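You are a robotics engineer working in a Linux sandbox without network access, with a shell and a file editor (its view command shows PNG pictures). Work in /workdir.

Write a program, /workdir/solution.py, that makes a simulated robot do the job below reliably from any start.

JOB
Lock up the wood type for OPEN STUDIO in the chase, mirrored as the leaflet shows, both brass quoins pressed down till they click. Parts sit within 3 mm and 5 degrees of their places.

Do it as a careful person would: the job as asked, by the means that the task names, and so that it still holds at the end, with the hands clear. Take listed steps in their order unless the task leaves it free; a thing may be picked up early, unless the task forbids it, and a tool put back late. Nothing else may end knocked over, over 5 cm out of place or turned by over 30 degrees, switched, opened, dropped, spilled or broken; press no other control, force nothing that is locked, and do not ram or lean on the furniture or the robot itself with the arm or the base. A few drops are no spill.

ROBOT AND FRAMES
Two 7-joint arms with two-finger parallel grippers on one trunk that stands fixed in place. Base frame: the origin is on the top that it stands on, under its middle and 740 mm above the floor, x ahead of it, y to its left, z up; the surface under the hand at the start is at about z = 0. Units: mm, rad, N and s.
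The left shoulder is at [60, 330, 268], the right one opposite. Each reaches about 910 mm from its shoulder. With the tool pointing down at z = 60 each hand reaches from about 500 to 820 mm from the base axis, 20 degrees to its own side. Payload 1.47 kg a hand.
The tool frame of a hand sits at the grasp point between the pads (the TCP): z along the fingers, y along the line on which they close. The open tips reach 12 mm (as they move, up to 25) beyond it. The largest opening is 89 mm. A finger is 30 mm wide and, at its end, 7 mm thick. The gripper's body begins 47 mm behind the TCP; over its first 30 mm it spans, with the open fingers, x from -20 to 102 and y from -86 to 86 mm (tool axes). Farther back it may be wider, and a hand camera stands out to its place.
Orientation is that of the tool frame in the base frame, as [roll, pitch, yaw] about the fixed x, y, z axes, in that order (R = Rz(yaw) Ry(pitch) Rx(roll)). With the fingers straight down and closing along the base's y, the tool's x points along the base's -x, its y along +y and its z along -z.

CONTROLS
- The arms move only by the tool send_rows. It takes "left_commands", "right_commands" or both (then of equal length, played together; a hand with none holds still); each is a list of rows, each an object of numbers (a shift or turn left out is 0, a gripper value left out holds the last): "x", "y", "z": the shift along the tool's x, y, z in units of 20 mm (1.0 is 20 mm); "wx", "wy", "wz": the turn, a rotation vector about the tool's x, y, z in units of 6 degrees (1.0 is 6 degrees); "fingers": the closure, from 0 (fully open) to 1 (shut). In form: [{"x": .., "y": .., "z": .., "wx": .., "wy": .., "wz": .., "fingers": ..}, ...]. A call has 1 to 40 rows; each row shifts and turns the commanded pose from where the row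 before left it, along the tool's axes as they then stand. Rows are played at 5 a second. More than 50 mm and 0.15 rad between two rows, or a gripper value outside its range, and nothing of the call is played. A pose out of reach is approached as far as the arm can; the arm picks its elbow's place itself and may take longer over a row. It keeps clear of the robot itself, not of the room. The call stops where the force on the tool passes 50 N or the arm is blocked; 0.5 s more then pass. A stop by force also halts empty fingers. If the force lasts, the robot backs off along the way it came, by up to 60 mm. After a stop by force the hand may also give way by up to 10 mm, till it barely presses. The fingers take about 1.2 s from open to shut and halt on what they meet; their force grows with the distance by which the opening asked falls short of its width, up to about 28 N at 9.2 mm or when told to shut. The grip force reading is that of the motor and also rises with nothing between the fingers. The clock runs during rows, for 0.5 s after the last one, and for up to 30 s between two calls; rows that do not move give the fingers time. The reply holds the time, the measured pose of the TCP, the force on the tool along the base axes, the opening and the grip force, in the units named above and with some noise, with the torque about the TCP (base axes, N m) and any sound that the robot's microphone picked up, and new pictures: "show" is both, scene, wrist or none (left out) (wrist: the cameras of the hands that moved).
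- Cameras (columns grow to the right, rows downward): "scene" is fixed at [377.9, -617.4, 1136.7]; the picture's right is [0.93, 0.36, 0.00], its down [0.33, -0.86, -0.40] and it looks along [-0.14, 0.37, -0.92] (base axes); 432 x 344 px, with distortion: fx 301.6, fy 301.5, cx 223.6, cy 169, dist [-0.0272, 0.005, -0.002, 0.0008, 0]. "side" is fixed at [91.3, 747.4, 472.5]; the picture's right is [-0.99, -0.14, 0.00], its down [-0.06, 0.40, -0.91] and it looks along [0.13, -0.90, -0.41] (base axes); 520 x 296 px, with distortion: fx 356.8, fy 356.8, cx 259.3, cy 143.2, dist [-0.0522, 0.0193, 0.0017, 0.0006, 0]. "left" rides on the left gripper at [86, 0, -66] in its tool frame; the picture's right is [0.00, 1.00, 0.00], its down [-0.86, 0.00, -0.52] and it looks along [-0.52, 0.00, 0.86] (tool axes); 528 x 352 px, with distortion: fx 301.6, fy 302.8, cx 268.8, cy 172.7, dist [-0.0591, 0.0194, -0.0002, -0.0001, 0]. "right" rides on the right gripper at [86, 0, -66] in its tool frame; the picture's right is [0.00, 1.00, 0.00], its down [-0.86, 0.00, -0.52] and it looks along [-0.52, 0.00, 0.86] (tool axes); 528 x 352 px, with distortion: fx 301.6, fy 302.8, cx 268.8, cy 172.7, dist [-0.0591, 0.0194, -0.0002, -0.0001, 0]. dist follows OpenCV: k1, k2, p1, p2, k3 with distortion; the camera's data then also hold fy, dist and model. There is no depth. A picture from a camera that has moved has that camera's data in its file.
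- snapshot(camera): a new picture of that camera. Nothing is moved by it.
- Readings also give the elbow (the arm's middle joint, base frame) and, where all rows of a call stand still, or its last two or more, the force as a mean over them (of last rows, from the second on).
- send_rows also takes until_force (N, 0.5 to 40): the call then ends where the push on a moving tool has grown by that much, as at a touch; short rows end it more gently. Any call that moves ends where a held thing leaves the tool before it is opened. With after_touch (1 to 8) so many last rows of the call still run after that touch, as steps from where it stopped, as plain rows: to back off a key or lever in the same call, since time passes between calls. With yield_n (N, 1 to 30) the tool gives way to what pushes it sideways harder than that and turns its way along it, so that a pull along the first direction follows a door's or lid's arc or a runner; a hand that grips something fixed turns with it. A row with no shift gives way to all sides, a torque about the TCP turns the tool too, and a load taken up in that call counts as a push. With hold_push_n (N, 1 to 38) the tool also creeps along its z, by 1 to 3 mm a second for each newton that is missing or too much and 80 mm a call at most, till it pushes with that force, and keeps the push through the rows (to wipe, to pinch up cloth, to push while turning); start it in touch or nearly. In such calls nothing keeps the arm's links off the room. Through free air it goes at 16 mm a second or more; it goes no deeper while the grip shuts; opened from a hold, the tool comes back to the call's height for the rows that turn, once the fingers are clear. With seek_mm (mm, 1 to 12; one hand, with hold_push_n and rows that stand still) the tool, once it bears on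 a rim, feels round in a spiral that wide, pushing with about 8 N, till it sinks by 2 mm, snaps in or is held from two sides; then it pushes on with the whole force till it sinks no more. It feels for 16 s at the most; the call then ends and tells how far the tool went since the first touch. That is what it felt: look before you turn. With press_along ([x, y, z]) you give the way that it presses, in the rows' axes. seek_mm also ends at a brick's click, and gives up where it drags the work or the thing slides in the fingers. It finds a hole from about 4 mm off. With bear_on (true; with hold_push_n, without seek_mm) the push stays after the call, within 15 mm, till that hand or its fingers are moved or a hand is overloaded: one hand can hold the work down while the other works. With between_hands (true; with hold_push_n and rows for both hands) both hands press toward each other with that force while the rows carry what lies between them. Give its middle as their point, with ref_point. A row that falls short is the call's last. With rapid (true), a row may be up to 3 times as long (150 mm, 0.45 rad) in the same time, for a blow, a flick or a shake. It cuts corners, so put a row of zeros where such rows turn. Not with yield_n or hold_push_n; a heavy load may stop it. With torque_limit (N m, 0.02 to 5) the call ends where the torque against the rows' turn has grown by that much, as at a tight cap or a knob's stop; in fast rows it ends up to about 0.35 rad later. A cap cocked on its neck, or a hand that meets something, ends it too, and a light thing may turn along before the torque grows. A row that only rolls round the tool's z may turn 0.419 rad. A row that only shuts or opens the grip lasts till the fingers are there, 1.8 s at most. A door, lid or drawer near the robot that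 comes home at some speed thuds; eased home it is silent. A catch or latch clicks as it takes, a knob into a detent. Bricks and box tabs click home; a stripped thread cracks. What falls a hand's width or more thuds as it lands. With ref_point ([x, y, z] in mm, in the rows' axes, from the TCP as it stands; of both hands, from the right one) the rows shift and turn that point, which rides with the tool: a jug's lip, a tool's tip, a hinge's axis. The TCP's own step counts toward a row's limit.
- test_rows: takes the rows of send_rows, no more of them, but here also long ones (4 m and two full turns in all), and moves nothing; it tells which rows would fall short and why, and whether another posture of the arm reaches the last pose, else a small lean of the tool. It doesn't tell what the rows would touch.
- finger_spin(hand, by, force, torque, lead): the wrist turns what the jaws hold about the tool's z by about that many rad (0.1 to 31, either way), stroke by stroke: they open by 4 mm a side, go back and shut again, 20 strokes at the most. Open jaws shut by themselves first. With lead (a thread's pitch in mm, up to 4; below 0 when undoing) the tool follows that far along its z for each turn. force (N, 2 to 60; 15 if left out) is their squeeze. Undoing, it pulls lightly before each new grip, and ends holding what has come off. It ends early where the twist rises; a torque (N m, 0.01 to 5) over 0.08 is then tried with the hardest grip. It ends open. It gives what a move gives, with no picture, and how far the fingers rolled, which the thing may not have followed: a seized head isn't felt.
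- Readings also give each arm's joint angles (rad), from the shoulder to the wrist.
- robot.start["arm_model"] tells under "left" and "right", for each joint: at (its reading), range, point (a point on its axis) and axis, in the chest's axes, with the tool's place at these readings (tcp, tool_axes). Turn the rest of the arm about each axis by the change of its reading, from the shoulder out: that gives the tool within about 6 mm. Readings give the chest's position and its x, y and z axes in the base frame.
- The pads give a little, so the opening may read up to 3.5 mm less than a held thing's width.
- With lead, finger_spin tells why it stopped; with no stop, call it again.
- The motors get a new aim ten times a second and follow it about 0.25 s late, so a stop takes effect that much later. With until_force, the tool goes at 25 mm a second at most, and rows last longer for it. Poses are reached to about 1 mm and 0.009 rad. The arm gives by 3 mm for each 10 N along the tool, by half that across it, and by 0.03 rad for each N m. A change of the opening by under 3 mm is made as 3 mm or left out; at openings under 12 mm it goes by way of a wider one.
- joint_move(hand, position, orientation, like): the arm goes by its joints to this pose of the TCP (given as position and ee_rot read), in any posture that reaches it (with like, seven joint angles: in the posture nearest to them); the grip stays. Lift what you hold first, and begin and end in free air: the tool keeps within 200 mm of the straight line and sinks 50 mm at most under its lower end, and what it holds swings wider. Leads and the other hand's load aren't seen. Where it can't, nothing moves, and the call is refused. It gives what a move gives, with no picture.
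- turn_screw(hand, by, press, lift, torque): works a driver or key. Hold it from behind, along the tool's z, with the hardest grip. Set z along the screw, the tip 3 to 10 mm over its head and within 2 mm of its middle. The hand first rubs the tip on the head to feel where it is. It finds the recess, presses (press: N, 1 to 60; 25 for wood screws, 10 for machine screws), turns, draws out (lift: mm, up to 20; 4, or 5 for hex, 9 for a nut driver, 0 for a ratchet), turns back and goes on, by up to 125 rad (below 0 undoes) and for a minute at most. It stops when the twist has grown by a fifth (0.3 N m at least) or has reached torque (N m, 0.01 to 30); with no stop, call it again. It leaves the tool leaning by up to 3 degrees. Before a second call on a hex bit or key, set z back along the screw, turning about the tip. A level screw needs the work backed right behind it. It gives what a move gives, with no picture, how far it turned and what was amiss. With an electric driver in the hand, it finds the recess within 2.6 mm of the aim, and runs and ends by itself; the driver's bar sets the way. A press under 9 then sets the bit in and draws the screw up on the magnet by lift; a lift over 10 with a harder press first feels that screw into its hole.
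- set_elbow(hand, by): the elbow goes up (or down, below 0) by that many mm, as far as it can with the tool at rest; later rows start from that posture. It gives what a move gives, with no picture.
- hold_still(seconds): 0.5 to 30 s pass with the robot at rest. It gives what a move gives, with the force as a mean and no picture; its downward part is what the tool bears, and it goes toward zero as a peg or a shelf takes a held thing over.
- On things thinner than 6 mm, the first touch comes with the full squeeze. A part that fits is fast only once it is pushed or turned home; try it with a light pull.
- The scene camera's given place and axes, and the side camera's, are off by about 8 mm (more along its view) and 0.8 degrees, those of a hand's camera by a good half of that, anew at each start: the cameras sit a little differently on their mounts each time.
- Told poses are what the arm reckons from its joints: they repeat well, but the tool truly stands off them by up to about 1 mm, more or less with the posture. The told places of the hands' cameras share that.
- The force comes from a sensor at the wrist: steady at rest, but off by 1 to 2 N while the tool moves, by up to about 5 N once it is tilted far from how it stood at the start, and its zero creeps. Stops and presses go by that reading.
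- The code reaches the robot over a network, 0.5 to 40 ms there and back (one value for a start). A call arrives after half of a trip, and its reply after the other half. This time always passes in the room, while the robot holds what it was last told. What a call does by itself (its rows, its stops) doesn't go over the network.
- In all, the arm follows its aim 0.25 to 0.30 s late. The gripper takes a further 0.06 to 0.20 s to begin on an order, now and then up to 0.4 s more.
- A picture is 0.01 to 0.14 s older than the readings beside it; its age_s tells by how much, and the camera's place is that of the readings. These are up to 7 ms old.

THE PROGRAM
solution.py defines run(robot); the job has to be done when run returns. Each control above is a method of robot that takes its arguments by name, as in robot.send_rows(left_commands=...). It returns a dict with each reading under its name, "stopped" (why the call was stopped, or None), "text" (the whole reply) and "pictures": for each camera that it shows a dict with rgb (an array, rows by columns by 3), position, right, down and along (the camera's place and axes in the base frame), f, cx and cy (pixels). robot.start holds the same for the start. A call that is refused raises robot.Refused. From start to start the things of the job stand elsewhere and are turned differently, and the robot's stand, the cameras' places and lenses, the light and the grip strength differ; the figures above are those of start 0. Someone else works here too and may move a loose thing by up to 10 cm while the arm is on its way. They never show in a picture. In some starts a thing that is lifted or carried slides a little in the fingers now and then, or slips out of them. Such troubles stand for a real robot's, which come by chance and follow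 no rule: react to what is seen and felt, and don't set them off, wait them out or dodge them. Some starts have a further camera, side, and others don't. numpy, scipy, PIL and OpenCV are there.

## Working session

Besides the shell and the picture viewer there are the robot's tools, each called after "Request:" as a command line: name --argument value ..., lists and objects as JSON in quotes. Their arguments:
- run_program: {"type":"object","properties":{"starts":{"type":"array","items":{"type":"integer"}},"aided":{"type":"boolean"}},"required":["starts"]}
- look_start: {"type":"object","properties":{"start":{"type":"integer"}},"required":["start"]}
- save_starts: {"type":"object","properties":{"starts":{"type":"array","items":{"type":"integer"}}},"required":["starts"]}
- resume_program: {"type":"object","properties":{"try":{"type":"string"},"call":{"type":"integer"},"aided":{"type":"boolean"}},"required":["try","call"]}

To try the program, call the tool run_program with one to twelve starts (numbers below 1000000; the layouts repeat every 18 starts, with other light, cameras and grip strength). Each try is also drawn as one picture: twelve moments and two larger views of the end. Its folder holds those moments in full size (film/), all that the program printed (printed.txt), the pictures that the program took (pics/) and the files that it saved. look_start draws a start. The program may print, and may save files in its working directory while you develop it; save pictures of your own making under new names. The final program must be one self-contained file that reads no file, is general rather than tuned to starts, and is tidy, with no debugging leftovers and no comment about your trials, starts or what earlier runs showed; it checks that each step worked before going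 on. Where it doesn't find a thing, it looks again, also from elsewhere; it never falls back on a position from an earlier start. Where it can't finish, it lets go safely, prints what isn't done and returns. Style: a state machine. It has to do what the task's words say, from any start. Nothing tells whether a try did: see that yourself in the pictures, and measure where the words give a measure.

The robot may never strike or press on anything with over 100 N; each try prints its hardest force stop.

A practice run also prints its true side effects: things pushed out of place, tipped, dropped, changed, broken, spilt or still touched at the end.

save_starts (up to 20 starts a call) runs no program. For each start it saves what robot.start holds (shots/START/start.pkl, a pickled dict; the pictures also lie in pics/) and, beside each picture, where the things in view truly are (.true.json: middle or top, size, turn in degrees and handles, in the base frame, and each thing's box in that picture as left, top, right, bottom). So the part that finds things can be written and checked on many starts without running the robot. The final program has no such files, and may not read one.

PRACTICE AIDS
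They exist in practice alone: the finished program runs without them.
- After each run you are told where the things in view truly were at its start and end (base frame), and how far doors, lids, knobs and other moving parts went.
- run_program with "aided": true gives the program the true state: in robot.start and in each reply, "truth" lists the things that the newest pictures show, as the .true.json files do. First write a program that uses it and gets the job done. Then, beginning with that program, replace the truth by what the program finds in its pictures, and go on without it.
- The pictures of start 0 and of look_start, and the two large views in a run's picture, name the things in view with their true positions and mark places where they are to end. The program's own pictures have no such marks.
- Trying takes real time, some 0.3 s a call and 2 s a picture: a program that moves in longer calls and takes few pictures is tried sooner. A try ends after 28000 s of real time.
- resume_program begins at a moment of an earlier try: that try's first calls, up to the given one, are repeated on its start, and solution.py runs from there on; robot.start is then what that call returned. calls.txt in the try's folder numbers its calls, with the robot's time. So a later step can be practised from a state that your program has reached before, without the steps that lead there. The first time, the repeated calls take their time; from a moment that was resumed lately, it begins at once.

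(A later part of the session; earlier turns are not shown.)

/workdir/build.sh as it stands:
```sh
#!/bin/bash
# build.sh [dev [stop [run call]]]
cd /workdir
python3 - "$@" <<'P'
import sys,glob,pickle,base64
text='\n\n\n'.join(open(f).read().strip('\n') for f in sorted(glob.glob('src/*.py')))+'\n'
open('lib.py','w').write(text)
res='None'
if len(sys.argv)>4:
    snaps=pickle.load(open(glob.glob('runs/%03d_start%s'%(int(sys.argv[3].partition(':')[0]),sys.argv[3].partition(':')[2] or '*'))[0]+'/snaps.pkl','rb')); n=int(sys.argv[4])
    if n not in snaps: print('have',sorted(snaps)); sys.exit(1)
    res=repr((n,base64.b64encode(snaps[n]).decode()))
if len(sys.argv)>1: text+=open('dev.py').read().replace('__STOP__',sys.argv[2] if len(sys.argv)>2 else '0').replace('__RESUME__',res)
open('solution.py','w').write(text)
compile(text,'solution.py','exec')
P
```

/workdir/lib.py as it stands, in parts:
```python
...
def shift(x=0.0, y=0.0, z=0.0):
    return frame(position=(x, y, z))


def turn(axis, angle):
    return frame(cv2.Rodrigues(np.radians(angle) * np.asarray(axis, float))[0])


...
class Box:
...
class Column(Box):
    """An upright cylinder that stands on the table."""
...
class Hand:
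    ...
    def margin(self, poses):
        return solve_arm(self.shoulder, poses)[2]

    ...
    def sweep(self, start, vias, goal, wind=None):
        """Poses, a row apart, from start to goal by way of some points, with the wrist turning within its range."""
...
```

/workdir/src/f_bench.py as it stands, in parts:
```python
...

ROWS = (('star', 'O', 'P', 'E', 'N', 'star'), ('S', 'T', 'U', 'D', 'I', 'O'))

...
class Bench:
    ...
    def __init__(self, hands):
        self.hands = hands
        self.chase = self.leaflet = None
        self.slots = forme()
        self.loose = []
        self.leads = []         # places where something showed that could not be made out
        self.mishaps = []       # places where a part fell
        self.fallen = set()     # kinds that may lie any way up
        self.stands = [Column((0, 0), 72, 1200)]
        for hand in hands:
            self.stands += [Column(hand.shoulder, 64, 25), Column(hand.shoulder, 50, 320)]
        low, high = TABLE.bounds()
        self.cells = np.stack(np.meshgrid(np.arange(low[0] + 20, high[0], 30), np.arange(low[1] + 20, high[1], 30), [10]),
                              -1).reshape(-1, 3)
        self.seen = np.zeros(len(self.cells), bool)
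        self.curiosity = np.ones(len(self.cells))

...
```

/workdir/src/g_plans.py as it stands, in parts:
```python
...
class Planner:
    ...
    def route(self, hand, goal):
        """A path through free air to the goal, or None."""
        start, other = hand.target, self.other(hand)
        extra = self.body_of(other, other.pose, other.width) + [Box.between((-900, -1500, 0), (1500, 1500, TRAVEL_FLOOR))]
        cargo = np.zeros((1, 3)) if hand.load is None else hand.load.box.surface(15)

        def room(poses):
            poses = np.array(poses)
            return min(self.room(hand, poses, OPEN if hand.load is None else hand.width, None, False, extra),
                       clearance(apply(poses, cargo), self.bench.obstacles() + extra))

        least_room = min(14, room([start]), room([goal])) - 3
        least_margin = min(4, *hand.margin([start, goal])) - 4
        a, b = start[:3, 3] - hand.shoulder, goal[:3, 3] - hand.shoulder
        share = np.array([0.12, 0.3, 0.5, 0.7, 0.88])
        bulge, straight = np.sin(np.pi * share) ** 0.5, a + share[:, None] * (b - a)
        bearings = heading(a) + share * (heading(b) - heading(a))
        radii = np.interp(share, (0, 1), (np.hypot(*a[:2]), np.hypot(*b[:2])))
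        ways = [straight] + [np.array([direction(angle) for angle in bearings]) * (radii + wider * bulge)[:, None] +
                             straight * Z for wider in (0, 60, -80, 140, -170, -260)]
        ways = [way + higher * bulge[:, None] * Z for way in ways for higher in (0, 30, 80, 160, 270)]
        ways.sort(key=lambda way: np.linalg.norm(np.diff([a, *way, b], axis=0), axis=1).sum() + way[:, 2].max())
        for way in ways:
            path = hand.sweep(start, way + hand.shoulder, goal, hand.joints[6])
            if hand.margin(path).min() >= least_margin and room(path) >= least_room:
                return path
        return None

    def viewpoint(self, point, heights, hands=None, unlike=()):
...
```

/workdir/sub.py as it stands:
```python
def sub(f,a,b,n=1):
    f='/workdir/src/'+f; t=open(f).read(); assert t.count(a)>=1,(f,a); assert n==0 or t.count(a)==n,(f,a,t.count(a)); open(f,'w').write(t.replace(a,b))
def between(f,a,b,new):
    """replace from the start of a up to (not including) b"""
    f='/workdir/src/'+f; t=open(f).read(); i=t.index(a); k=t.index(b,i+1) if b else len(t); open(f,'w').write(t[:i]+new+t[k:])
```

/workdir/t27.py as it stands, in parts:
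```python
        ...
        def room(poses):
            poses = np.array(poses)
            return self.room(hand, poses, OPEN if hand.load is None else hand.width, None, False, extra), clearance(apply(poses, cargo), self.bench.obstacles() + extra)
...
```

View /workdir/v/t.png

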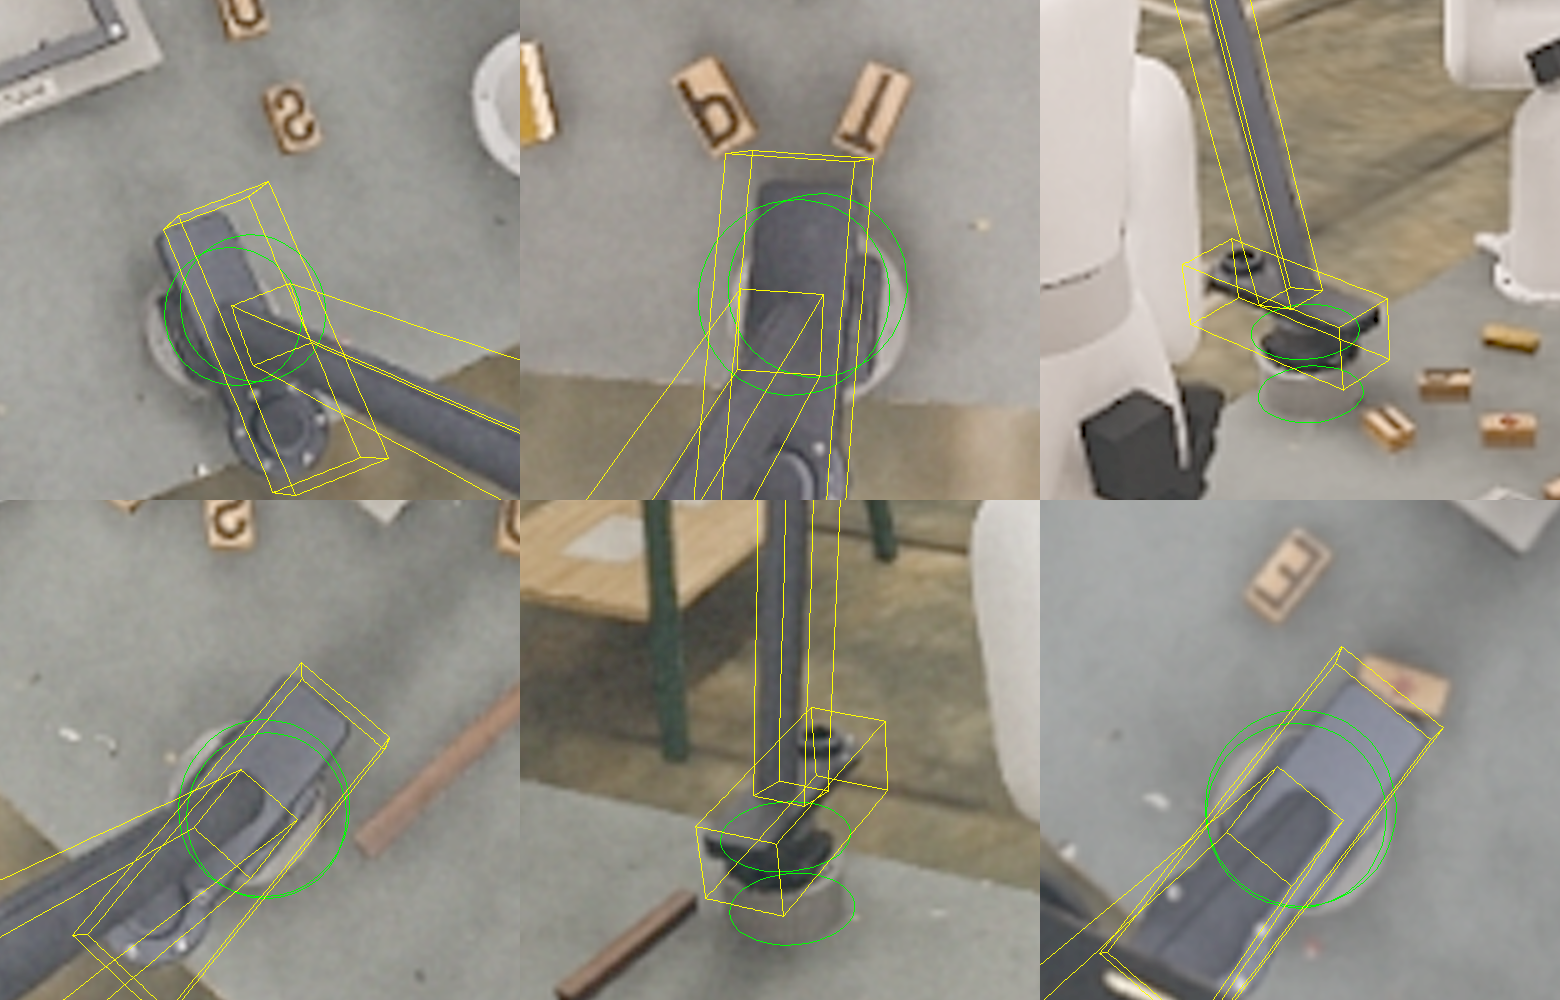

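```bash
cd /workdir && python3 - <<'P'
from sub import *
sub('f_bench.py','''        self.stands = [Column((0, 0), 72, 1200)]
''','''        self.stands = list(MAST)
''')
sub('f_bench.py','''ROWS = (('star',''','''MAST = [Column((0, 0), 54, 75), Box.between((-125, -36, 50), (74, 36, 115)),
        Box.between((-26, -26, 0), (26, 26, 1000), shift(-15, 0, 100) @ turn(Y, -13.2))]
ROWS = (('star',''')
sub('g_plans.py','''        for way in ways:
            path = hand.sweep(start, way + hand.shoulder, goal, hand.joints[6])
            if hand.margin(path).min() >= least_margin and room(path) >= least_room:
                return path
        return None
''','''        best, least = None, 6.0
        for way in ways:
            path = hand.sweep(start, way + hand.shoulder, goal, hand.joints[6])
            lack = max(least_margin - hand.margin(path).min(), 0)
            if lack < least:
                gap = room(path)
                lack += max(least_room - gap, 0) if gap > min(3, least_room) else np.inf
            if lack < least:
                best, least = path, lack
            if least == 0:
                break
        return best
''')
P
./build.sh dev 0; export OMP_NUM_THREADS=1; python3 t27.py 2 16 3 6 > v/dryA.txt 2>&1 & python3 t27.py 13 0 17 8 > v/dryB.txt 2>&1; wait; cat v/dryA.txt v/dryB.txt
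```

```text
2 [320  77] star:lal/Ls O:l/Ls P:r/Rs E:r/R N:r/R star:l/Ls reglet:lm/R S:l/Ls T:l/Ls U:l/Ls D:r/Rs I:r/R O:lal/Ls long bar:l/R short bar:l/R long quoin:- short quoin:ral
16 [365 229] star:l/Ls O:lal/Ls P:l/Ls E:l/Ls N:l/R star:rar/R reglet:lm/R S:l/Ls T:r/R U:r/R D:l/Ls I:l/R O:lal/R long bar:r/R short bar:l/L long quoin:- short quoin:lal
3 [ 371 -166] star:r/Rs O:rar/Rs P:rar/Rs E:r/Rs N:r/L star:r/Rs reglet:rm/L S:r/Rs T:rar/Rs U:r/Rs D:l/L I:l/Ls O:r/Rs long bar:r/L short bar:l/L long quoin:- short quoin:rar
6 [322 174] star:lal/Ls O:rar/R P:lal/Ls E:r/R N:l/R star:r/R reglet:lm/R S:r/Rs T:l/Ls U:l/R D:lal/R I:r/R O:l/R long bar:r/R short bar:l/L long quoin:- short quoin:lal
13 [322 133] star:r/Rs O:rar/Rs P:l/Ls E:r/R N:l/R star:rar/R reglet:lm/R S:r/Rs T:l/Ls U:l/Ls D:lal/Ls I:l/R O:l/R long bar:r/R short bar:l/L long quoin:- short quoin:ralal
0 [ 364 -170] star:l/L O:rar/Rs P:rar/Rs E:rar/L N:l/L star:r/Rs reglet:rm/L S:lal/L T:l/L U:r/Rs D:r/Rs I:r/Rs O:l/L long bar:r/L short bar:l/L long quoin:- short quoin:rar
17 [370 -63] star:r/Rs O:r/Rs P:r/Rs E:r/Rs N:lal/L star:rar/Rs reglet:lm/L S:rar/Rs T:r/Rs U:r/Rs D:r/Rs I:r/Rs O:l/Ls long bar:r/L short bar:l/L long quoin:- short quoin:larar
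8 [ 376 -162] star:r/Rs O:r/Rs P:r/Rs E:r/Rs N:r/L star:rar/Rs reglet:rm/L S:r/Rs T:l/L U:rar/L D:l/L I:rar/Rs O:l/L long bar:r/L short bar:l/L long quoin:- short quoin:rar
```

Request:
run_program --starts '[2,10,11,12,13,14,15,16,17,22,24,25]'

```text
start 2: the program ran to its end; ended at 73 s after 38 calls; force stops 0; side effects: none; picture: runs/018_start2/film.png
truly, at the start (base frame, mm): star block middle [150.0, 499.0, 12.0], turned 13.0 degrees; letter o block middle [226.0, -131.0, 12.0], turned 81.0 degrees; letter p block middle [223.0, 274.0, 12.0], turned -39.0 degrees; letter e block middle [261.0, -413.0, 12.0], turned 78.0 degrees; letter n block middle [484.0, 205.0, 12.0], turned -127.0 degrees; star block middle [254.0, -287.0, 12.0], turned -120.0 degrees; letter s block middle [126.0, -130.0, 12.0], turned 85.0 degrees; letter t block middle [314.0, 519.0, 12.0], turned -80.0 degrees; letter u block middle [434.0, -214.0, 12.0], turned -178.0 degrees; letter d block middle [159.0, 148.0, 12.0], turned 66.0 degrees; letter i block middle [240.0, -200.0, 12.0], turned -96.0 degrees; letter o block middle [40.0, 213.0, 12.0], turned -166.0 degrees; thin reglet middle [346.0, 428.0, 6.0], turned 13.0 degrees; long spacing bar middle [462.0, -107.0, 9.0], turned 45.0 degrees; short spacing bar middle [475.0, 343.0, 9.0], turned 86.0 degrees; short quoin middle [352.0, -192.0, 8.0], turned 20.0 degrees
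truly, at the end (base frame, mm): star block middle [150.0, 499.0, 12.0], turned 13.0 degrees; letter o block middle [226.0, -131.0, 12.0], turned 81.0 degrees; letter p block middle [223.0, 274.0, 12.0], turned -39.0 degrees; letter e block middle [261.0, -413.0, 12.0], turned 78.0 degrees; letter n block middle [484.0, 205.0, 12.0], turned -127.0 degrees; star block middle [357.0, -5.0, 32.0], turned -90.0 degrees; letter s block middle [126.0, -130.0, 12.0], turned 85.0 degrees; letter t block middle [314.0, 519.0, 12.0], turned -80.0 degrees; letter u block middle [434.0, -214.0, 12.0], turned -178.0 degrees; letter d block middle [159.0, 148.0, 12.0], turned 66.0 degrees; letter i block middle [240.0, -200.0, 12.0], turned -96.0 degrees; letter o block middle [40.0, 213.0, 12.0], turned -166.0 degrees; thin reglet middle [346.0, 428.0, 6.0], turned 13.0 degrees; long spacing bar middle [462.0, -107.0, 9.0], turned 45.0 degrees; short spacing bar middle [475.0, 343.0, 9.0], turned 86.0 degrees; short quoin middle [352.0, -192.0, 8.0], turned 20.0 degrees
Traceback (most recent call last):
  File "solution.py", line 2327, in run
    try: JOB.run()
         ~~~~~~~^^
  File "solution.py", line 1737, in run
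    sta
END calls 38 pics 10 clock 73 wall 52 cpu 9 troubles 0

start 10: the program ran to its end; ended at 96 s after 48 calls; force stops 0; side effects: none; picture: runs/018_start10/film.png
truly, at the start (base frame, mm): star block middle [158.0, 250.0, 12.0], turned -67.0 degrees; letter o block middle [194.0, -66.0, 12.0], turned -49.0 degrees; letter p block middle [238.0, 470.0, 12.0], turned -177.0 degrees; letter e block middle [454.0, -248.0, 12.0], turned -57.0 degrees; letter n block middle [300.0, 387.0, 12.0], turned 149.0 degrees; star block middle [433.0, -398.0, 12.0], turned 102.0 degrees; letter s block middle [559.0, -102.0, 12.0], turned -117.0 degrees; letter t block middle [313.0, 212.0, 12.0], turned 43.0 degrees; letter u block middle [115.0, -197.0, 12.0], turned -50.0 degrees; letter d block middle [151.0, 7.0, 12.0], turned 178.0 degrees; letter i block middle [552.0, 32.0, 12.0], turned 5.0 degrees; letter o block middle [157.0, 184.0, 12.0], turned 39.0 degrees; thin reglet middle [469.0, 283.0, 6.0], turned 122.0 degrees; long spacing bar middle [312.0, -158.0, 9.0], turned 180.0 degrees; short spacing bar middle [440.0, 464.0, 9.0], turned -156.0 degrees; short quoin middle [300.0, -319.0, 8.0], turned -98.0 degrees
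truly, at the end (base frame, mm): star block middle [406.0, -56.0, 32.0], turned -90.0 degrees; letter o block middle [194.0, -66.0, 12.0], turned -49.0 degrees; letter p block middle [238.0, 470.0, 12.0], turned -177.0 degrees; letter e block middle [454.0, -248.0, 12.0], turned -57.0 degrees; letter n block middle [300.0, 387.0, 12.0], turned 149.0 degrees; star block middle [433.0, -398.0, 12.0], turned 102.0 degrees; letter s block middle [559.0, -102.0, 12.0], turned -117.0 degrees; letter t block middle [313.0, 212.0, 12.0], turned 43.0 degrees; letter u block middle [115.0, -197.0, 12.0], turned -50.0 degrees; letter d block middle [151.0, 7.0, 12.0], turned 178.0 degrees; letter i block middle [552.0, 32.0, 12.0], turned 5.0 degrees; letter o block middle [157.0, 184.0, 12.0], turned 39.0 degrees; thin reglet middle [469.0, 283.0, 6.0], turned 122.0 degrees; long spacing bar middle [312.0, -158.0, 9.0], turned 180.0 degrees; short spacing bar middle [440.0, 464.0, 9.0], turned -156.0 degrees; short quoin middle [300.0, -319.0, 8.0], turned -98.0 degrees
Traceback (most recent call last):
  File "solution.py", line 2327, in run
    try: JOB.run()
         ~~~~~~~^^
  File "solution.py", line 1737, in run
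    sta
END calls 48 pics 12 clock 96 wall 77 cpu 14 troubles 0

start 11: the program ran to its end; ended at 71 s after 35 calls; force stops 0; side effects: none; picture: runs/018_start11/film.png
truly, at the start (base frame, mm): star block middle [507.0, 182.0, 12.0], turned -86.0 degrees; letter o block middle [407.0, -617.0, 12.0], turned -163.0 degrees; letter p block middle [204.0, 44.0, 12.0], turned -178.0 degrees; letter e block middle [451.0, -364.0, 12.0], turned -154.0 degrees; letter n block middle [519.0, 22.0, 12.0], turned 131.0 degrees; star block middle [374.0, -442.0, 12.0], turned 144.0 degrees; letter s block middle [177.0, -99.0, 12.0], turned 43.0 degrees; letter t block middle [308.0, 25.0, 12.0], turned 50.0 degrees; letter u block middle [317.0, -517.0, 12.0], turned 23.0 degrees; letter d block middle [386.0, 47.0, 12.0], turned 134.0 degrees; letter i block middle [195.0, -628.0, 12.0], turned 130.0 degrees; letter o block middle [269.0, 99.0, 12.0], turned -33.0 degrees; thin reglet middle [208.0, 216.0, 6.0], turned 146.0 degrees; long spacing bar middle [113.0, -506.0, 9.0], turned 38.0 degrees; short spacing bar middle [368.0, 150.0, 9.0], turned -72.0 degrees; short quoin middle [401.0, -512.0, 8.0], turned -63.0 degrees
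truly, at the end (base frame, mm): star block middle [507.0, 182.0, 12.0], turned -86.0 degrees; letter o block middle [407.0, -617.0, 12.0], turned -163.0 degrees; letter p block middle [204.0, 44.0, 12.0], turned -178.0 degrees; letter e block middle [451.0, -364.0, 12.0], turned -154.0 degrees; letter n block middle [519.0, 22.0, 12.0], turned 131.0 degrees; star block middle [407.0, -256.0, 32.0], turned 90.0 degrees; letter s block middle [177.0, -99.0, 12.0], turned 43.0 degrees; letter t block middle [308.0, 25.0, 12.0], turned 50.0 degrees; letter u block middle [317.0, -517.0, 12.0], turned 23.0 degrees; letter d block middle [386.0, 47.0, 12.0], turned 134.0 degrees; letter i block middle [195.0, -628.0, 12.0], turned 130.0 degrees; letter o block middle [269.0, 99.0, 12.0], turned -33.0 degrees; thin reglet middle [208.0, 216.0, 6.0], turned 146.0 degrees; long spacing bar middle [113.0, -506.0, 9.0], turned 38.0 degrees; short spacing bar middle [368.0, 150.0, 9.0], turned -72.0 degrees; short quoin middle [401.0, -512.0, 8.0], turned -63.0 degrees
Traceback (most recent call last):
  File "solution.py", line 2327, in run
    try: JOB.run()
         ~~~~~~~^^
  File "solution.py", line 1737, in run
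    sta
END calls 35 pics 10 clock 71 wall 60 cpu 10 troubles 0

start 12: the program ran to its end; ended at 74 s after 36 calls; force stops 0; side effects: none; picture: runs/018_start12/film.png
truly, at the start (base frame, mm): star block middle [546.0, 454.0, 12.0], turned -102.0 degrees; letter o block middle [523.0, -133.0, 12.0], turned -145.0 degrees; letter p block middle [186.0, 229.0, 12.0], turned -153.0 degrees; letter e block middle [281.0, -46.0, 12.0], turned -127.0 degrees; letter n block middle [153.0, 402.0, 12.0], turned -35.0 degrees; star block middle [208.0, 139.0, 12.0], turned 168.0 degrees; letter s block middle [222.0, -194.0, 12.0], turned 84.0 degrees; letter t block middle [398.0, 404.0, 12.0], turned -15.0 degrees; letter u block middle [356.0, -356.0, 12.0], turned 83.0 degrees; letter d block middle [263.0, 345.0, 12.0], turned 82.0 degrees; letter i block middle [398.0, -176.0, 12.0], turned 54.0 degrees; letter o block middle [312.0, 539.0, 12.0], turned -10.0 degrees; thin reglet middle [515.0, 207.0, 6.0], turned -80.0 degrees; long spacing bar middle [500.0, -23.0, 9.0], turned -172.0 degrees; short spacing bar middle [483.0, 368.0, 9.0], turned 90.0 degrees; short quoin middle [194.0, -25.0, 8.0], turned 128.0 degrees
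truly, at the end (base frame, mm): star block middle [546.0, 454.0, 12.0], turned -102.0 degrees; letter o block middle [523.0, -133.0, 12.0], turned -145.0 degrees; letter p block middle [186.0, 229.0, 12.0], turned -153.0 degrees; letter e block middle [281.0, -46.0, 12.0], turned -127.0 degrees; letter n block middle [153.0, 402.0, 12.0], turned -35.0 degrees; star block middle [408.0, 45.0, 32.0], turned -89.0 degrees; letter s block middle [222.0, -194.0, 12.0], turned 84.0 degrees; letter t block middle [398.0, 404.0, 12.0], turned -15.0 degrees; letter u block middle [356.0, -356.0, 12.0], turned 83.0 degrees; letter d block middle [263.0, 345.0, 12.0], turned 82.0 degrees; letter i block middle [398.0, -176.0, 12.0], turned 54.0 degrees; letter o block middle [312.0, 539.0, 12.0], turned -10.0 degrees; thin reglet middle [515.0, 207.0, 6.0], turned -80.0 degrees; long spacing bar middle [500.0, -23.0, 9.0], turned -172.0 degrees; short spacing bar middle [483.0, 368.0, 9.0], turned 90.0 degrees; short quoin middle [194.0, -25.0, 8.0], turned 128.0 degrees
Traceback (most recent call last):
  File "solution.py", line 2327, in run
    try: JOB.run()
         ~~~~~~~^^
  File "solution.py", line 1737, in run
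    sta
END calls 36 pics 10 clock 74 wall 58 cpu 12 troubles 0

start 13: the program ran to its end; ended at 67 s after 34 calls; force stops 0; side effects: none; picture: runs/018_start13/film.png
truly, at the start (base frame, mm): star block middle [501.0, 123.0, 12.0], turned -180.0 degrees; letter o block middle [240.0, -309.0, 12.0], turned 117.0 degrees; letter p block middle [325.0, 371.0, 12.0], turned 158.0 degrees; letter e block middle [106.0, 95.0, 12.0], turned -89.0 degrees; letter n block middle [447.0, 376.0, 12.0], turned 120.0 degrees; star block middle [97.0, 3.0, 12.0], turned -157.0 degrees; letter s block middle [502.0, -166.0, 12.0], turned 144.0 degrees; letter t block middle [447.0, 313.0, 12.0], turned 69.0 degrees; letter u block middle [486.0, -18.0, 12.0], turned 50.0 degrees; letter d block middle [143.0, 505.0, 12.0], turned 172.0 degrees; letter i block middle [412.0, -220.0, 12.0], turned 128.0 degrees; letter o block middle [286.0, 508.0, 12.0], turned -68.0 degrees; thin reglet middle [462.0, 590.0, 6.0], turned -109.0 degrees; long spacing bar middle [377.0, -89.0, 9.0], turned -116.0 degrees; short spacing bar middle [486.0, 453.0, 9.0], turned -171.0 degrees; short quoin middle [133.0, -191.0, 8.0], turned -17.0 degrees
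truly, at the end (base frame, mm): star block middle [357.0, 45.0, 32.0], turned -89.0 degrees; letter o block middle [240.0, -309.0, 12.0], turned 117.0 degrees; letter p block middle [325.0, 371.0, 12.0], turned 158.0 degrees; letter e block middle [106.0, 95.0, 12.0], turned -89.0 degrees; letter n block middle [447.0, 376.0, 12.0], turned 120.0 degrees; star block middle [97.0, 3.0, 12.0], turned -157.0 degrees; letter s block middle [502.0, -166.0, 12.0], turned 144.0 degrees; letter t block middle [447.0, 313.0, 12.0], turned 69.0 degrees; letter u block middle [486.0, -18.0, 12.0], turned 50.0 degrees; letter d block middle [143.0, 505.0, 12.0], turned 172.0 degrees; letter i block middle [412.0, -220.0, 12.0], turned 128.0 degrees; letter o block middle [286.0, 508.0, 12.0], turned -68.0 degrees; thin reglet middle [462.0, 590.0, 6.0], turned -109.0 degrees; long spacing bar middle [377.0, -89.0, 9.0], turned -116.0 degrees; short spacing bar middle [486.0, 453.0, 9.0], turned -171.0 degrees; short quoin middle [133.0, -191.0, 8.0], turned -17.0 degrees
Traceback (most recent call last):
  File "solution.py", line 2327, in run
    try: JOB.run()
         ~~~~~~~^^
  File "solution.py", line 1737, in run
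    sta
END calls 34 pics 10 clock 67 wall 58 cpu 10 troubles 0

start 14: the program ran to its end; ended at 68 s after 34 calls; force stops 0; side effects: none; picture: runs/018_start14/film.png
truly, at the start (base frame, mm): star block middle [242.0, 423.0, 12.0], turned 146.0 degrees; letter o block middle [197.0, -211.0, 12.0], turned 2.0 degrees; letter p block middle [202.0, 186.0, 12.0], turned 111.0 degrees; letter e block middle [106.0, -191.0, 12.0], turned -49.0 degrees; letter n block middle [180.0, 250.0, 12.0], turned 88.0 degrees; star block middle [400.0, -83.0, 12.0], turned 73.0 degrees; letter s block middle [518.0, -39.0, 12.0], turned -68.0 degrees; letter t block middle [156.0, 545.0, 12.0], turned 92.0 degrees; letter u block middle [531.0, -111.0, 12.0], turned 39.0 degrees; letter d block middle [405.0, 529.0, 12.0], turned 47.0 degrees; letter i block middle [258.0, -292.0, 12.0], turned -85.0 degrees; letter o block middle [381.0, 446.0, 12.0], turned 37.0 degrees; thin reglet middle [522.0, 294.0, 6.0], turned -103.0 degrees; long spacing bar middle [512.0, -220.0, 9.0], turned -149.0 degrees; short spacing bar middle [570.0, 445.0, 9.0], turned -49.0 degrees; short quoin middle [168.0, -101.0, 8.0], turned -45.0 degrees
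truly, at the end (base frame, mm): star block middle [242.0, 423.0, 12.0], turned 146.0 degrees; letter o block middle [197.0, -211.0, 12.0], turned 2.0 degrees; letter p block middle [202.0, 186.0, 12.0], turned 111.0 degrees; letter e block middle [106.0, -191.0, 12.0], turned -49.0 degrees; letter n block middle [180.0, 250.0, 12.0], turned 88.0 degrees; star block middle [406.0, 44.0, 32.0], turned 90.0 degrees; letter s block middle [518.0, -39.0, 12.0], turned -68.0 degrees; letter t block middle [156.0, 545.0, 12.0], turned 92.0 degrees; letter u block middle [531.0, -111.0, 12.0], turned 39.0 degrees; letter d block middle [405.0, 529.0, 12.0], turned 47.0 degrees; letter i block middle [258.0, -292.0, 12.0], turned -85.0 degrees; letter o block middle [381.0, 446.0, 12.0], turned 37.0 degrees; thin reglet middle [522.0, 294.0, 6.0], turned -103.0 degrees; long spacing bar middle [512.0, -220.0, 9.0], turned -149.0 degrees; short spacing bar middle [570.0, 445.0, 9.0], turned -49.0 degrees; short quoin middle [168.0, -101.0, 8.0], turned -45.0 degrees
Traceback (most recent call last):
  File "solution.py", line 2327, in run
    try: JOB.run()
         ~~~~~~~^^
  File "solution.py", line 1737, in run
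    sta
END calls 34 pics 10 clock 68 wall 53 cpu 10 troubles 0

start 15: the program ran to its end; ended at 74 s after 38 calls; force stops 0; side effects: none; picture: runs/018_start15/film.png
truly, at the start (base frame, mm): star block middle [204.0, 66.0, 12.0], turned 37.0 degrees; letter o block middle [200.0, -257.0, 12.0], turned 136.0 degrees; letter p block middle [553.0, 83.0, 12.0], turned 147.0 degrees; letter e block middle [514.0, -211.0, 12.0], turned 134.0 degrees; letter n block middle [118.0, 127.0, 12.0], turned -62.0 degrees; star block middle [296.0, -464.0, 12.0], turned -157.0 degrees; letter s block middle [529.0, -107.0, 12.0], turned -155.0 degrees; letter t block middle [483.0, 391.0, 12.0], turned 153.0 degrees; letter u block middle [481.0, -300.0, 12.0], turned -106.0 degrees; letter d block middle [468.0, 317.0, 12.0], turned 165.0 degrees; letter i block middle [305.0, -162.0, 12.0], turned 147.0 degrees; letter o block middle [298.0, 254.0, 12.0], turned -64.0 degrees; thin reglet middle [549.0, 283.0, 6.0], turned -81.0 degrees; long spacing bar middle [180.0, -135.0, 9.0], turned -57.0 degrees; short spacing bar middle [214.0, 333.0, 9.0], turned -89.0 degrees; short quoin middle [266.0, -266.0, 8.0], turned 103.0 degrees
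truly, at the end (base frame, mm): star block middle [407.0, -55.0, 32.0], turned 90.0 degrees; letter o block middle [200.0, -257.0, 12.0], turned 136.0 degrees; letter p block middle [553.0, 83.0, 12.0], turned 147.0 degrees; letter e block middle [514.0, -211.0, 12.0], turned 134.0 degrees; letter n block middle [118.0, 127.0, 12.0], turned -62.0 degrees; star block middle [296.0, -464.0, 12.0], turned -157.0 degrees; letter s block middle [529.0, -107.0, 12.0], turned -155.0 degrees; letter t block middle [483.0, 391.0, 12.0], turned 153.0 degrees; letter u block middle [481.0, -300.0, 12.0], turned -106.0 degrees; letter d block middle [468.0, 317.0, 12.0], turned 165.0 degrees; letter i block middle [305.0, -162.0, 12.0], turned 147.0 degrees; letter o block middle [298.0, 254.0, 12.0], turned -64.0 degrees; thin reglet middle [549.0, 283.0, 6.0], turned -81.0 degrees; long spacing bar middle [180.0, -135.0, 9.0], turned -57.0 degrees; short spacing bar middle [214.0, 333.0, 9.0], turned -89.0 degrees; short quoin middle [266.0, -266.0, 8.0], turned 103.0 degrees
Traceback (most recent call last):
  File "solution.py", line 2327, in run
    try: JOB.run()
         ~~~~~~~^^
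  File "solution.py", line 1737, in run
    sta
END calls 38 pics 10 clock 74 wall 59 cpu 10 troubles 0

start 16: the program ran to its end; ended at 92 s after 46 calls; force stops 0; side effects: none; picture: runs/018_start16/film.png
truly, at the start (base frame, mm): star block middle [528.0, 469.0, 12.0], turned 72.0 degrees; letter o block middle [115.0, -75.0, 12.0], turned -172.0 degrees; letter p block middle [240.0, 601.0, 12.0], turned 144.0 degrees; letter e block middle [548.0, -10.0, 12.0], turned -116.0 degrees; letter n block middle [326.0, 674.0, 12.0], turned -174.0 degrees; star block middle [190.0, 290.0, 12.0], turned 3.0 degrees; letter s block middle [539.0, 250.0, 12.0], turned 44.0 degrees; letter t block middle [247.0, 12.0, 12.0], turned -11.0 degrees; letter u block middle [298.0, -193.0, 12.0], turned -121.0 degrees; letter d block middle [362.0, 433.0, 12.0], turned 56.0 degrees; letter i block middle [409.0, -62.0, 12.0], turned -150.0 degrees; letter o block middle [190.0, 391.0, 12.0], turned -148.0 degrees; thin reglet middle [471.0, 629.0, 6.0], turned 131.0 degrees; long spacing bar middle [438.0, -161.0, 9.0], turned 35.0 degrees; short spacing bar middle [297.0, 516.0, 9.0], turned 87.0 degrees; short quoin middle [331.0, 11.0, 8.0], turned 63.0 degrees
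truly, at the end (base frame, mm): star block middle [528.0, 469.0, 12.0], turned 72.0 degrees; letter o block middle [115.0, -75.0, 12.0], turned -172.0 degrees; letter p block middle [240.0, 601.0, 12.0], turned 144.0 degrees; letter e block middle [548.0, -10.0, 12.0], turned -116.0 degrees; letter n block middle [326.0, 674.0, 12.0], turned -174.0 degrees; star block middle [406.0, 144.0, 32.0], turned -90.0 degrees; letter s block middle [539.0, 250.0, 12.0], turned 44.0 degrees; letter t block middle [247.0, 12.0, 12.0], turned -11.0 degrees; letter u block middle [298.0, -193.0, 12.0], turned -121.0 degrees; letter d block middle [362.0, 433.0, 12.0], turned 56.0 degrees; letter i block middle [409.0, -62.0, 12.0], turned -150.0 degrees; letter o block middle [190.0, 391.0, 12.0], turned -148.0 degrees; thin reglet middle [471.0, 629.0, 6.0], turned 131.0 degrees; long spacing bar middle [438.0, -161.0, 9.0], turned 35.0 degrees; short spacing bar middle [297.0, 516.0, 9.0], turned 87.0 degrees; short quoin middle [331.0, 11.0, 8.0], turned 63.0 degrees
Traceback (most recent call last):
  File "solution.py", line 2327, in run
    try: JOB.run()
         ~~~~~~~^^
  File "solution.py", line 1737, in run
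    sta
END calls 46 pics 12 clock 92 wall 76 cpu 13 troubles 0

start 17: the program ran to its end; ended at 74 s after 38 calls; force stops 0; side effects: none; picture: runs/018_start17/film.png
truly, at the start (base frame, mm): star block middle [323.0, 135.0, 12.0], turned 158.0 degrees; letter o block middle [525.0, -290.0, 12.0], turned 2.0 degrees; letter p block middle [280.0, 236.0, 12.0], turned 179.0 degrees; letter e block middle [534.0, -221.0, 12.0], turned 157.0 degrees; letter n block middle [678.0, 150.0, 12.0], turned 48.0 degrees; star block middle [199.0, -356.0, 12.0], turned 98.0 degrees; letter s block middle [186.0, -265.0, 12.0], turned 106.0 degrees; letter t block middle [141.0, 175.0, 12.0], turned -53.0 degrees; letter u block middle [384.0, -337.0, 12.0], turned 4.0 degrees; letter d block middle [192.0, 8.0, 12.0], turned -118.0 degrees; letter i block middle [236.0, -431.0, 12.0], turned 113.0 degrees; letter o block middle [525.0, 254.0, 12.0], turned -124.0 degrees; thin reglet middle [438.0, 459.0, 6.0], turned -37.0 degrees; long spacing bar middle [435.0, -335.0, 9.0], turned -97.0 degrees; short spacing bar middle [492.0, 149.0, 9.0], turned 78.0 degrees; short quoin middle [259.0, -245.0, 8.0], turned 136.0 degrees
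truly, at the end (base frame, mm): star block middle [407.0, -156.0, 32.0], turned 90.0 degrees; letter o block middle [525.0, -290.0, 12.0], turned 2.0 degrees; letter p block middle [280.0, 236.0, 12.0], turned 179.0 degrees; letter e block middle [534.0, -221.0, 12.0], turned 157.0 degrees; letter n block middle [678.0, 150.0, 12.0], turned 48.0 degrees; star block middle [199.0, -356.0, 12.0], turned 98.0 degrees; letter s block middle [186.0, -265.0, 12.0], turned 106.0 degrees; letter t block middle [141.0, 175.0, 12.0], turned -53.0 degrees; letter u block middle [384.0, -337.0, 12.0], turned 4.0 degrees; letter d block middle [192.0, 8.0, 12.0], turned -118.0 degrees; letter i block middle [236.0, -431.0, 12.0], turned 113.0 degrees; letter o block middle [525.0, 254.0, 12.0], turned -124.0 degrees; thin reglet middle [438.0, 459.0, 6.0], turned -37.0 degrees; long spacing bar middle [435.0, -335.0, 9.0], turned -97.0 degrees; short spacing bar middle [492.0, 149.0, 9.0], turned 78.0 degrees; short quoin middle [259.0, -245.0, 8.0], turned 136.0 degrees
Traceback (most recent call last):
  File "solution.py", line 2327, in run
    try: JOB.run()
         ~~~~~~~^^
  File "solution.py", line 1737, in run
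    sta
END calls 38 pics 10 clock 74 wall 55 cpu 9 troubles 0

start 22: the program ran to its end; ended at 79 s after 38 calls; force stops 0; side effects: none; picture: runs/018_start22/film.png
truly, at the start (base frame, mm): star block middle [260.0, 230.0, 12.0], turned -108.0 degrees; letter o block middle [517.0, -289.0, 12.0], turned -43.0 degrees; letter p block middle [295.0, 497.0, 12.0], turned 142.0 degrees; letter e block middle [527.0, -137.0, 12.0], turned -128.0 degrees; letter n block middle [102.0, 190.0, 12.0], turned -164.0 degrees; star block middle [389.0, -332.0, 12.0], turned 162.0 degrees; letter s block middle [228.0, -180.0, 12.0], turned 144.0 degrees; letter t block middle [373.0, 498.0, 12.0], turned -172.0 degrees; letter u block middle [299.0, -182.0, 12.0], turned -51.0 degrees; letter d block middle [412.0, 264.0, 12.0], turned 164.0 degrees; letter i block middle [521.0, -211.0, 12.0], turned 1.0 degrees; letter o block middle [408.0, 353.0, 12.0], turned -173.0 degrees; thin reglet middle [536.0, 192.0, 6.0], turned 103.0 degrees; long spacing bar middle [102.0, -148.0, 9.0], turned -31.0 degrees; short spacing bar middle [594.0, 347.0, 9.0], turned 53.0 degrees; short quoin middle [400.0, -202.0, 8.0], turned 38.0 degrees
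truly, at the end (base frame, mm): star block middle [407.0, -56.0, 32.0], turned -90.0 degrees; letter o block middle [517.0, -289.0, 12.0], turned -43.0 degrees; letter p block middle [295.0, 497.0, 12.0], turned 142.0 degrees; letter e block middle [527.0, -137.0, 12.0], turned -128.0 degrees; letter n block middle [102.0, 190.0, 12.0], turned -164.0 degrees; star block middle [389.0, -332.0, 12.0], turned 162.0 degrees; letter s block middle [228.0, -180.0, 12.0], turned 144.0 degrees; letter t block middle [373.0, 498.0, 12.0], turned -172.0 degrees; letter u block middle [299.0, -182.0, 12.0], turned -51.0 degrees; letter d block middle [412.0, 264.0, 12.0], turned 164.0 degrees; letter i block middle [521.0, -211.0, 12.0], turned 1.0 degrees; letter o block middle [408.0, 353.0, 12.0], turned -173.0 degrees; thin reglet middle [536.0, 192.0, 6.0], turned 103.0 degrees; long spacing bar middle [102.0, -148.0, 9.0], turned -31.0 degrees; short spacing bar middle [594.0, 347.0, 9.0], turned 53.0 degrees; short quoin middle [400.0, -202.0, 8.0], turned 38.0 degrees
Traceback (most recent call last):
  File "solution.py", line 2327, in run
    try: JOB.run()
         ~~~~~~~^^
  File "solution.py", line 1737, in run
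    sta
END calls 38 pics 10 clock 79 wall 61 cpu 9 troubles 0

start 24: the program ran to its end; ended at 91 s after 47 calls; force stops 0; side effects: none; picture: runs/018_start24/film.png
truly, at the start (base frame, mm): star block middle [191.0, 372.0, 12.0], turned 82.0 degrees; letter o block middle [164.0, -214.0, 12.0], turned -107.0 degrees; letter p block middle [205.0, 436.0, 12.0], turned -83.0 degrees; letter e block middle [280.0, -238.0, 12.0], turned 126.0 degrees; letter n block middle [295.0, 370.0, 12.0], turned -82.0 degrees; star block middle [392.0, -178.0, 12.0], turned 95.0 degrees; letter s block middle [142.0, 138.0, 12.0], turned -45.0 degrees; letter t block middle [298.0, 631.0, 12.0], turned 20.0 degrees; letter u block middle [271.0, -23.0, 12.0], turned -57.0 degrees; letter d block middle [122.0, 207.0, 12.0], turned -86.0 degrees; letter i block middle [348.0, 7.0, 12.0], turned -97.0 degrees; letter o block middle [558.0, 511.0, 12.0], turned 67.0 degrees; thin reglet middle [395.0, 586.0, 6.0], turned -60.0 degrees; long spacing bar middle [105.0, -86.0, 9.0], turned 172.0 degrees; short spacing bar middle [432.0, 429.0, 9.0], turned 107.0 degrees; short quoin middle [331.0, -138.0, 8.0], turned 94.0 degrees
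truly, at the end (base frame, mm): star block middle [358.0, 95.0, 32.0], turned 91.0 degrees; letter o block middle [164.0, -214.0, 12.0], turned -107.0 degrees; letter p block middle [205.0, 436.0, 12.0], turned -83.0 degrees; letter e block middle [280.0, -238.0, 12.0], turned 126.0 degrees; letter n block middle [295.0, 370.0, 12.0], turned -82.0 degrees; star block middle [392.0, -178.0, 12.0], turned 95.0 degrees; letter s block middle [142.0, 138.0, 12.0], turned -45.0 degrees; letter t block middle [298.0, 631.0, 12.0], turned 20.0 degrees; letter u block middle [271.0, -23.0, 12.0], turned -57.0 degrees; letter d block middle [122.0, 207.0, 12.0], turned -86.0 degrees; letter i block middle [348.0, 7.0, 12.0], turned -97.0 degrees; letter o block middle [558.0, 511.0, 12.0], turned 67.0 degrees; thin reglet middle [395.0, 586.0, 6.0], turned -60.0 degrees; long spacing bar middle [105.0, -86.0, 9.0], turned 172.0 degrees; short spacing bar middle [432.0, 429.0, 9.0], turned 107.0 degrees; short quoin middle [331.0, -138.0, 8.0], turned 94.0 degrees
Traceback (most recent call last):
  File "solution.py", line 2327, in run
    try: JOB.run()
         ~~~~~~~^^
  File "solution.py", line 1737, in run
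    sta
END calls 47 pics 12 clock 91 wall 77 cpu 12 troubles 0

start 25: the program ran to its end; ended at 91 s after 46 calls; force stops 0; side effects: none; picture: runs/018_start25/film.png
truly, at the start (base frame, mm): star block middle [431.0, 158.0, 12.0], turned -35.0 degrees; letter o block middle [381.0, -527.0, 12.0], turned -148.0 degrees; letter p block middle [319.0, 155.0, 12.0], turned 6.0 degrees; letter e block middle [297.0, -404.0, 12.0], turned 176.0 degrees; letter n block middle [378.0, 15.0, 12.0], turned -50.0 degrees; star block middle [199.0, -262.0, 12.0], turned 79.0 degrees; letter s block middle [218.0, -389.0, 12.0], turned 94.0 degrees; letter t block middle [234.0, 23.0, 12.0], turned 164.0 degrees; letter u block middle [407.0, -382.0, 12.0], turned -172.0 degrees; letter d block middle [450.0, 13.0, 12.0], turned 177.0 degrees; letter i block middle [259.0, -456.0, 12.0], turned 97.0 degrees; letter o block middle [264.0, 242.0, 12.0], turned 15.0 degrees; thin reglet middle [424.0, 275.0, 6.0], turned -21.0 degrees; long spacing bar middle [525.0, -430.0, 9.0], turned 127.0 degrees; short spacing bar middle [552.0, -200.0, 9.0], turned 99.0 degrees; short quoin middle [73.0, -532.0, 8.0], turned 14.0 degrees
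truly, at the end (base frame, mm): star block middle [431.0, 158.0, 12.0], turned -35.0 degrees; letter o block middle [381.0, -527.0, 12.0], turned -148.0 degrees; letter p block middle [319.0, 155.0, 12.0], turned 6.0 degrees; letter e block middle [297.0, -404.0, 12.0], turned 176.0 degrees; letter n block middle [378.0, 15.0, 12.0], turned -50.0 degrees; star block middle [407.0, -255.0, 32.0], turned 90.0 degrees; letter s block middle [218.0, -389.0, 12.0], turned 94.0 degrees; letter t block middle [234.0, 23.0, 12.0], turned 164.0 degrees; letter u block middle [407.0, -382.0, 12.0], turned -172.0 degrees; letter d block middle [450.0, 13.0, 12.0], turned 177.0 degrees; letter i block middle [259.0, -456.0, 12.0], turned 97.0 degrees; letter o block middle [264.0, 242.0, 12.0], turned 15.0 degrees; thin reglet middle [424.0, 275.0, 6.0], turned -21.0 degrees; long spacing bar middle [525.0, -430.0, 9.0], turned 127.0 degrees; short spacing bar middle [552.0, -200.0, 9.0], turned 99.0 degrees; short quoin middle [73.0, -532.0, 8.0], turned 14.0 degrees
Traceback (most recent call last):
  File "solution.py", line 2327, in run
    try: JOB.run()
         ~~~~~~~^^
  File "solution.py", line 1737, in run
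    sta
END calls 46 pics 12 clock 90 wall 79 cpu 13 troubles 0
```

```bash
cd /workdir && tail -25 runs/018_start2/out.txt
```

```text
  mount [ 2.9 -1.1 -2.2] [-0.   0.  -0.1] offset [0. 0. 0.]
  loose N(484,206):0.80 long quoin(334,300):0.91 short bar(474,343):0.85 reglet(345,429):0.93 T(314,519):0.88 U(435,-215):0.86 long bar(463,-107):0.87 star(254,-289):0.87 I(240,-202):0.80 short quoin(352,-193):0.87 S(127,-131):0.80 O(226,-132):0.83 D(159,147):0.80 O(39,212):0.84 P(223,274):0.85 leads []
#24 t=45 APPROACH star [left]
    #25 set_elbow left t=50.7 at [321.4, 86.0, 190.3] F [-0.1, 0.0, 0.0] w 88.7   [ 11. -22.  30. 142.  13.  58. 112.]
  star at [ 253.7 -287.1   11.5] up [-0. -0.  1.] score 0.92 left w50.0 o66.0 lean 0 rest False q [ -48.   45.  -36.   76.   27.   67. -147.] -> PICK
#27 t=53 PICK star [left]
#31 t=62 SET_IN star [left]
  in hand star moved [0.1 0.  0.9] turned [ 0.1  1.6 -0.1] score 0.88 w 49.9
    #36 send_rows left t=70.9 at [356.2, 3.7, 52.1] F [0.0, 1.2, -0.1] w 49.9 stopped in row 15 (left hand): TOUCH  
#38 t=73 PUSH_HOME star [left]
Traceback (most recent call last):
  File "solution.py", line 2327, in run
    try: JOB.run()
         ~~~~~~~^^
  File "solution.py", line 1737, in run
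    state = getattr(self, state.name.lower())()
  File "solution.py", line 2260, in g
    out = f(self)
  File "solution.py", line 2078, in push_home
    inward = self.way_home(slot)
  File "solution.py", line 2072, in way_home
    ways = [*slot.owed, *ways] + [slot.toward] * (angle > 2.5)
                                 ~~~~~~~~~~~~~~^~~~~~~~~~~~~~~
TypeError: can't multiply sequence by non-int of type 'numpy.bool'
```

```bash
cd /workdir && python3 - <<'P'
from sub import *
sub('h_job.py','''ways = [*slot.owed, *ways] + [slot.toward] * (angle > 2.5)''','''ways = [*slot.owed, *ways] + ([slot.toward] if angle > 2.5 else [])''')
P
grep -n "\] \* \|\] \*(" src/*.py | grep -v "None\] \*" | cut -c1-170; ./build.sh dev 0; python3 -m pyflakes lib.py 2>&1 | head
```

```text
src/a_geometry.py:70:    return np.degrees(np.arccos(np.clip((np.sum(a[:3, :3] * b[:3, :3]) - 1) / 2, -1, 1)))
src/b_models.py:5:POLARITY = np.array([[(1, 0, -1)] * 2, [(-1, 0, 1)] * 2, [(1, -1, 0)] * 2, [(0, -1, 0)] * 2, [(0, 1, 0)] * 2,
src/b_models.py:113:        levels = [(x - aside, y - ahead, -z)] + [(x, y, rise - z)] * bool(taper) + [(x, y, top)]
src/c_vision.py:99:        normal = along[:, ::-1] * (1, -1)
src/d_finding.py:173:    for label in np.flatnonzero(stats[1:, cv2.CC_STAT_AREA] * step ** 2 > 170) + 1:
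src/e_arm.py:158:        count = int(np.ceil(effort[-1] * 1.06))
src/e_arm.py:159:        chosen = np.abs(effort - effort[-1] * np.arange(1, count + 1)[:, None] / count).argmin(1)
src/e_arm.py:236:            like = np.radians(solve_arm(self.shoulder, self.told)[0][0] * np.resize([-self.side, 1], 7))
src/f_bench.py:260:        return self.cells[self.seen & inland & (room > reach)] * (1, 1, 0)
src/g_plans.py:368:        middles = poses[:, :3, 3] * (1, 1, 0)
src/h_job.py:61:        if not hand.follow(path + [goal] * rest, None if hand.load else opening, **options):
src/h_job.py:84:        plan = self.planner.viewpoint(point, (140, 200), unlike=[self.hand.pose] * bool(focus))
src/h_job.py:247:        if not hand.follow(line(hand.target, above, 20) + [above] * 2, grasp.opening) or hand.feel(tool, -Z, 6) > 2:
src/h_job.py:358:            hand.follow([moved(hand.target, -2.5 * along)] * 2)
src/h_job.py:400:        hand.follow(line(lifted, end, 25) + [end] * 3, OPEN, show='wrist')
src/h_job.py:498:                    hand.feel(moved(hand.target, -hand.target[2, 3] * Z), -Z, 4)
python3.13: No module named pyflakes
```

Request:
run_program --starts '[2]'

```text
start 2: the program ran to its end; ended at 976 s after 517 calls; force stops 0; side effects: none; picture: runs/019_start2/film.png
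truly, at the start (base frame, mm): star block middle [150.0, 499.0, 12.0], turned 13.0 degrees; letter o block middle [226.0, -131.0, 12.0], turned 81.0 degrees; letter p block middle [223.0, 274.0, 12.0], turned -39.0 degrees; letter e block middle [261.0, -413.0, 12.0], turned 78.0 degrees; letter n block middle [484.0, 205.0, 12.0], turned -127.0 degrees; star block middle [254.0, -287.0, 12.0], turned -120.0 degrees; letter s block middle [126.0, -130.0, 12.0], turned 85.0 degrees; letter t block middle [314.0, 519.0, 12.0], turned -80.0 degrees; letter u block middle [434.0, -214.0, 12.0], turned -178.0 degrees; letter d block middle [159.0, 148.0, 12.0], turned 66.0 degrees; letter i block middle [240.0, -200.0, 12.0], turned -96.0 degrees; letter o block middle [40.0, 213.0, 12.0], turned -166.0 degrees; thin reglet middle [346.0, 428.0, 6.0], turned 13.0 degrees; long spacing bar middle [462.0, -107.0, 9.0], turned 45.0 degrees; short spacing bar middle [475.0, 343.0, 9.0], turned 86.0 degrees; short quoin middle [352.0, -192.0, 8.0], turned 20.0 degrees
truly, at the end (base frame, mm): star block middle [369.0, 130.0, 32.0], turned -90.0 degrees; letter o block middle [369.0, 20.0, 32.0], turned 90.0 degrees; letter p block middle [369.0, 49.0, 32.0], turned -90.0 degrees; letter e block middle [369.0, 75.0, 32.0], turned -90.0 degrees; letter n block middle [369.0, 103.0, 32.0], turned -90.0 degrees; star block middle [369.0, -6.0, 32.0], turned -90.0 degrees; letter s block middle [307.0, -2.0, 32.0], turned 90.0 degrees; letter t block middle [307.0, 25.0, 32.0], turned -90.0 degrees; letter u block middle [307.0, 53.0, 32.0], turned -90.0 degrees; letter d block middle [306.0, 83.0, 32.0], turned -90.0 degrees; letter i block middle [306.0, 104.0, 32.0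], turned -90.0 degrees; letter o block middle [306.0, 126.0, 32.0], turned -90.0 degrees; thin reglet middle [338.0, 62.0, 29.0], turned 90.0 degrees; long spacing bar middle [273.0, 62.0, 29.0], turned 90.0 degrees; short spacing bar middle [337.0, 150.0, 29.0], turned 0.0 degrees; short quoin middle [338.0, 168.0, 31.0], turned 90.0 degrees
APPROACH: the right hand finds no way to [218. 278. 131.]
APPROACH: the left hand finds no way to [ 338. -198.  130.]
END calls 517 pics 77 clock 976 wall 531 cpu 57 troubles 2
```

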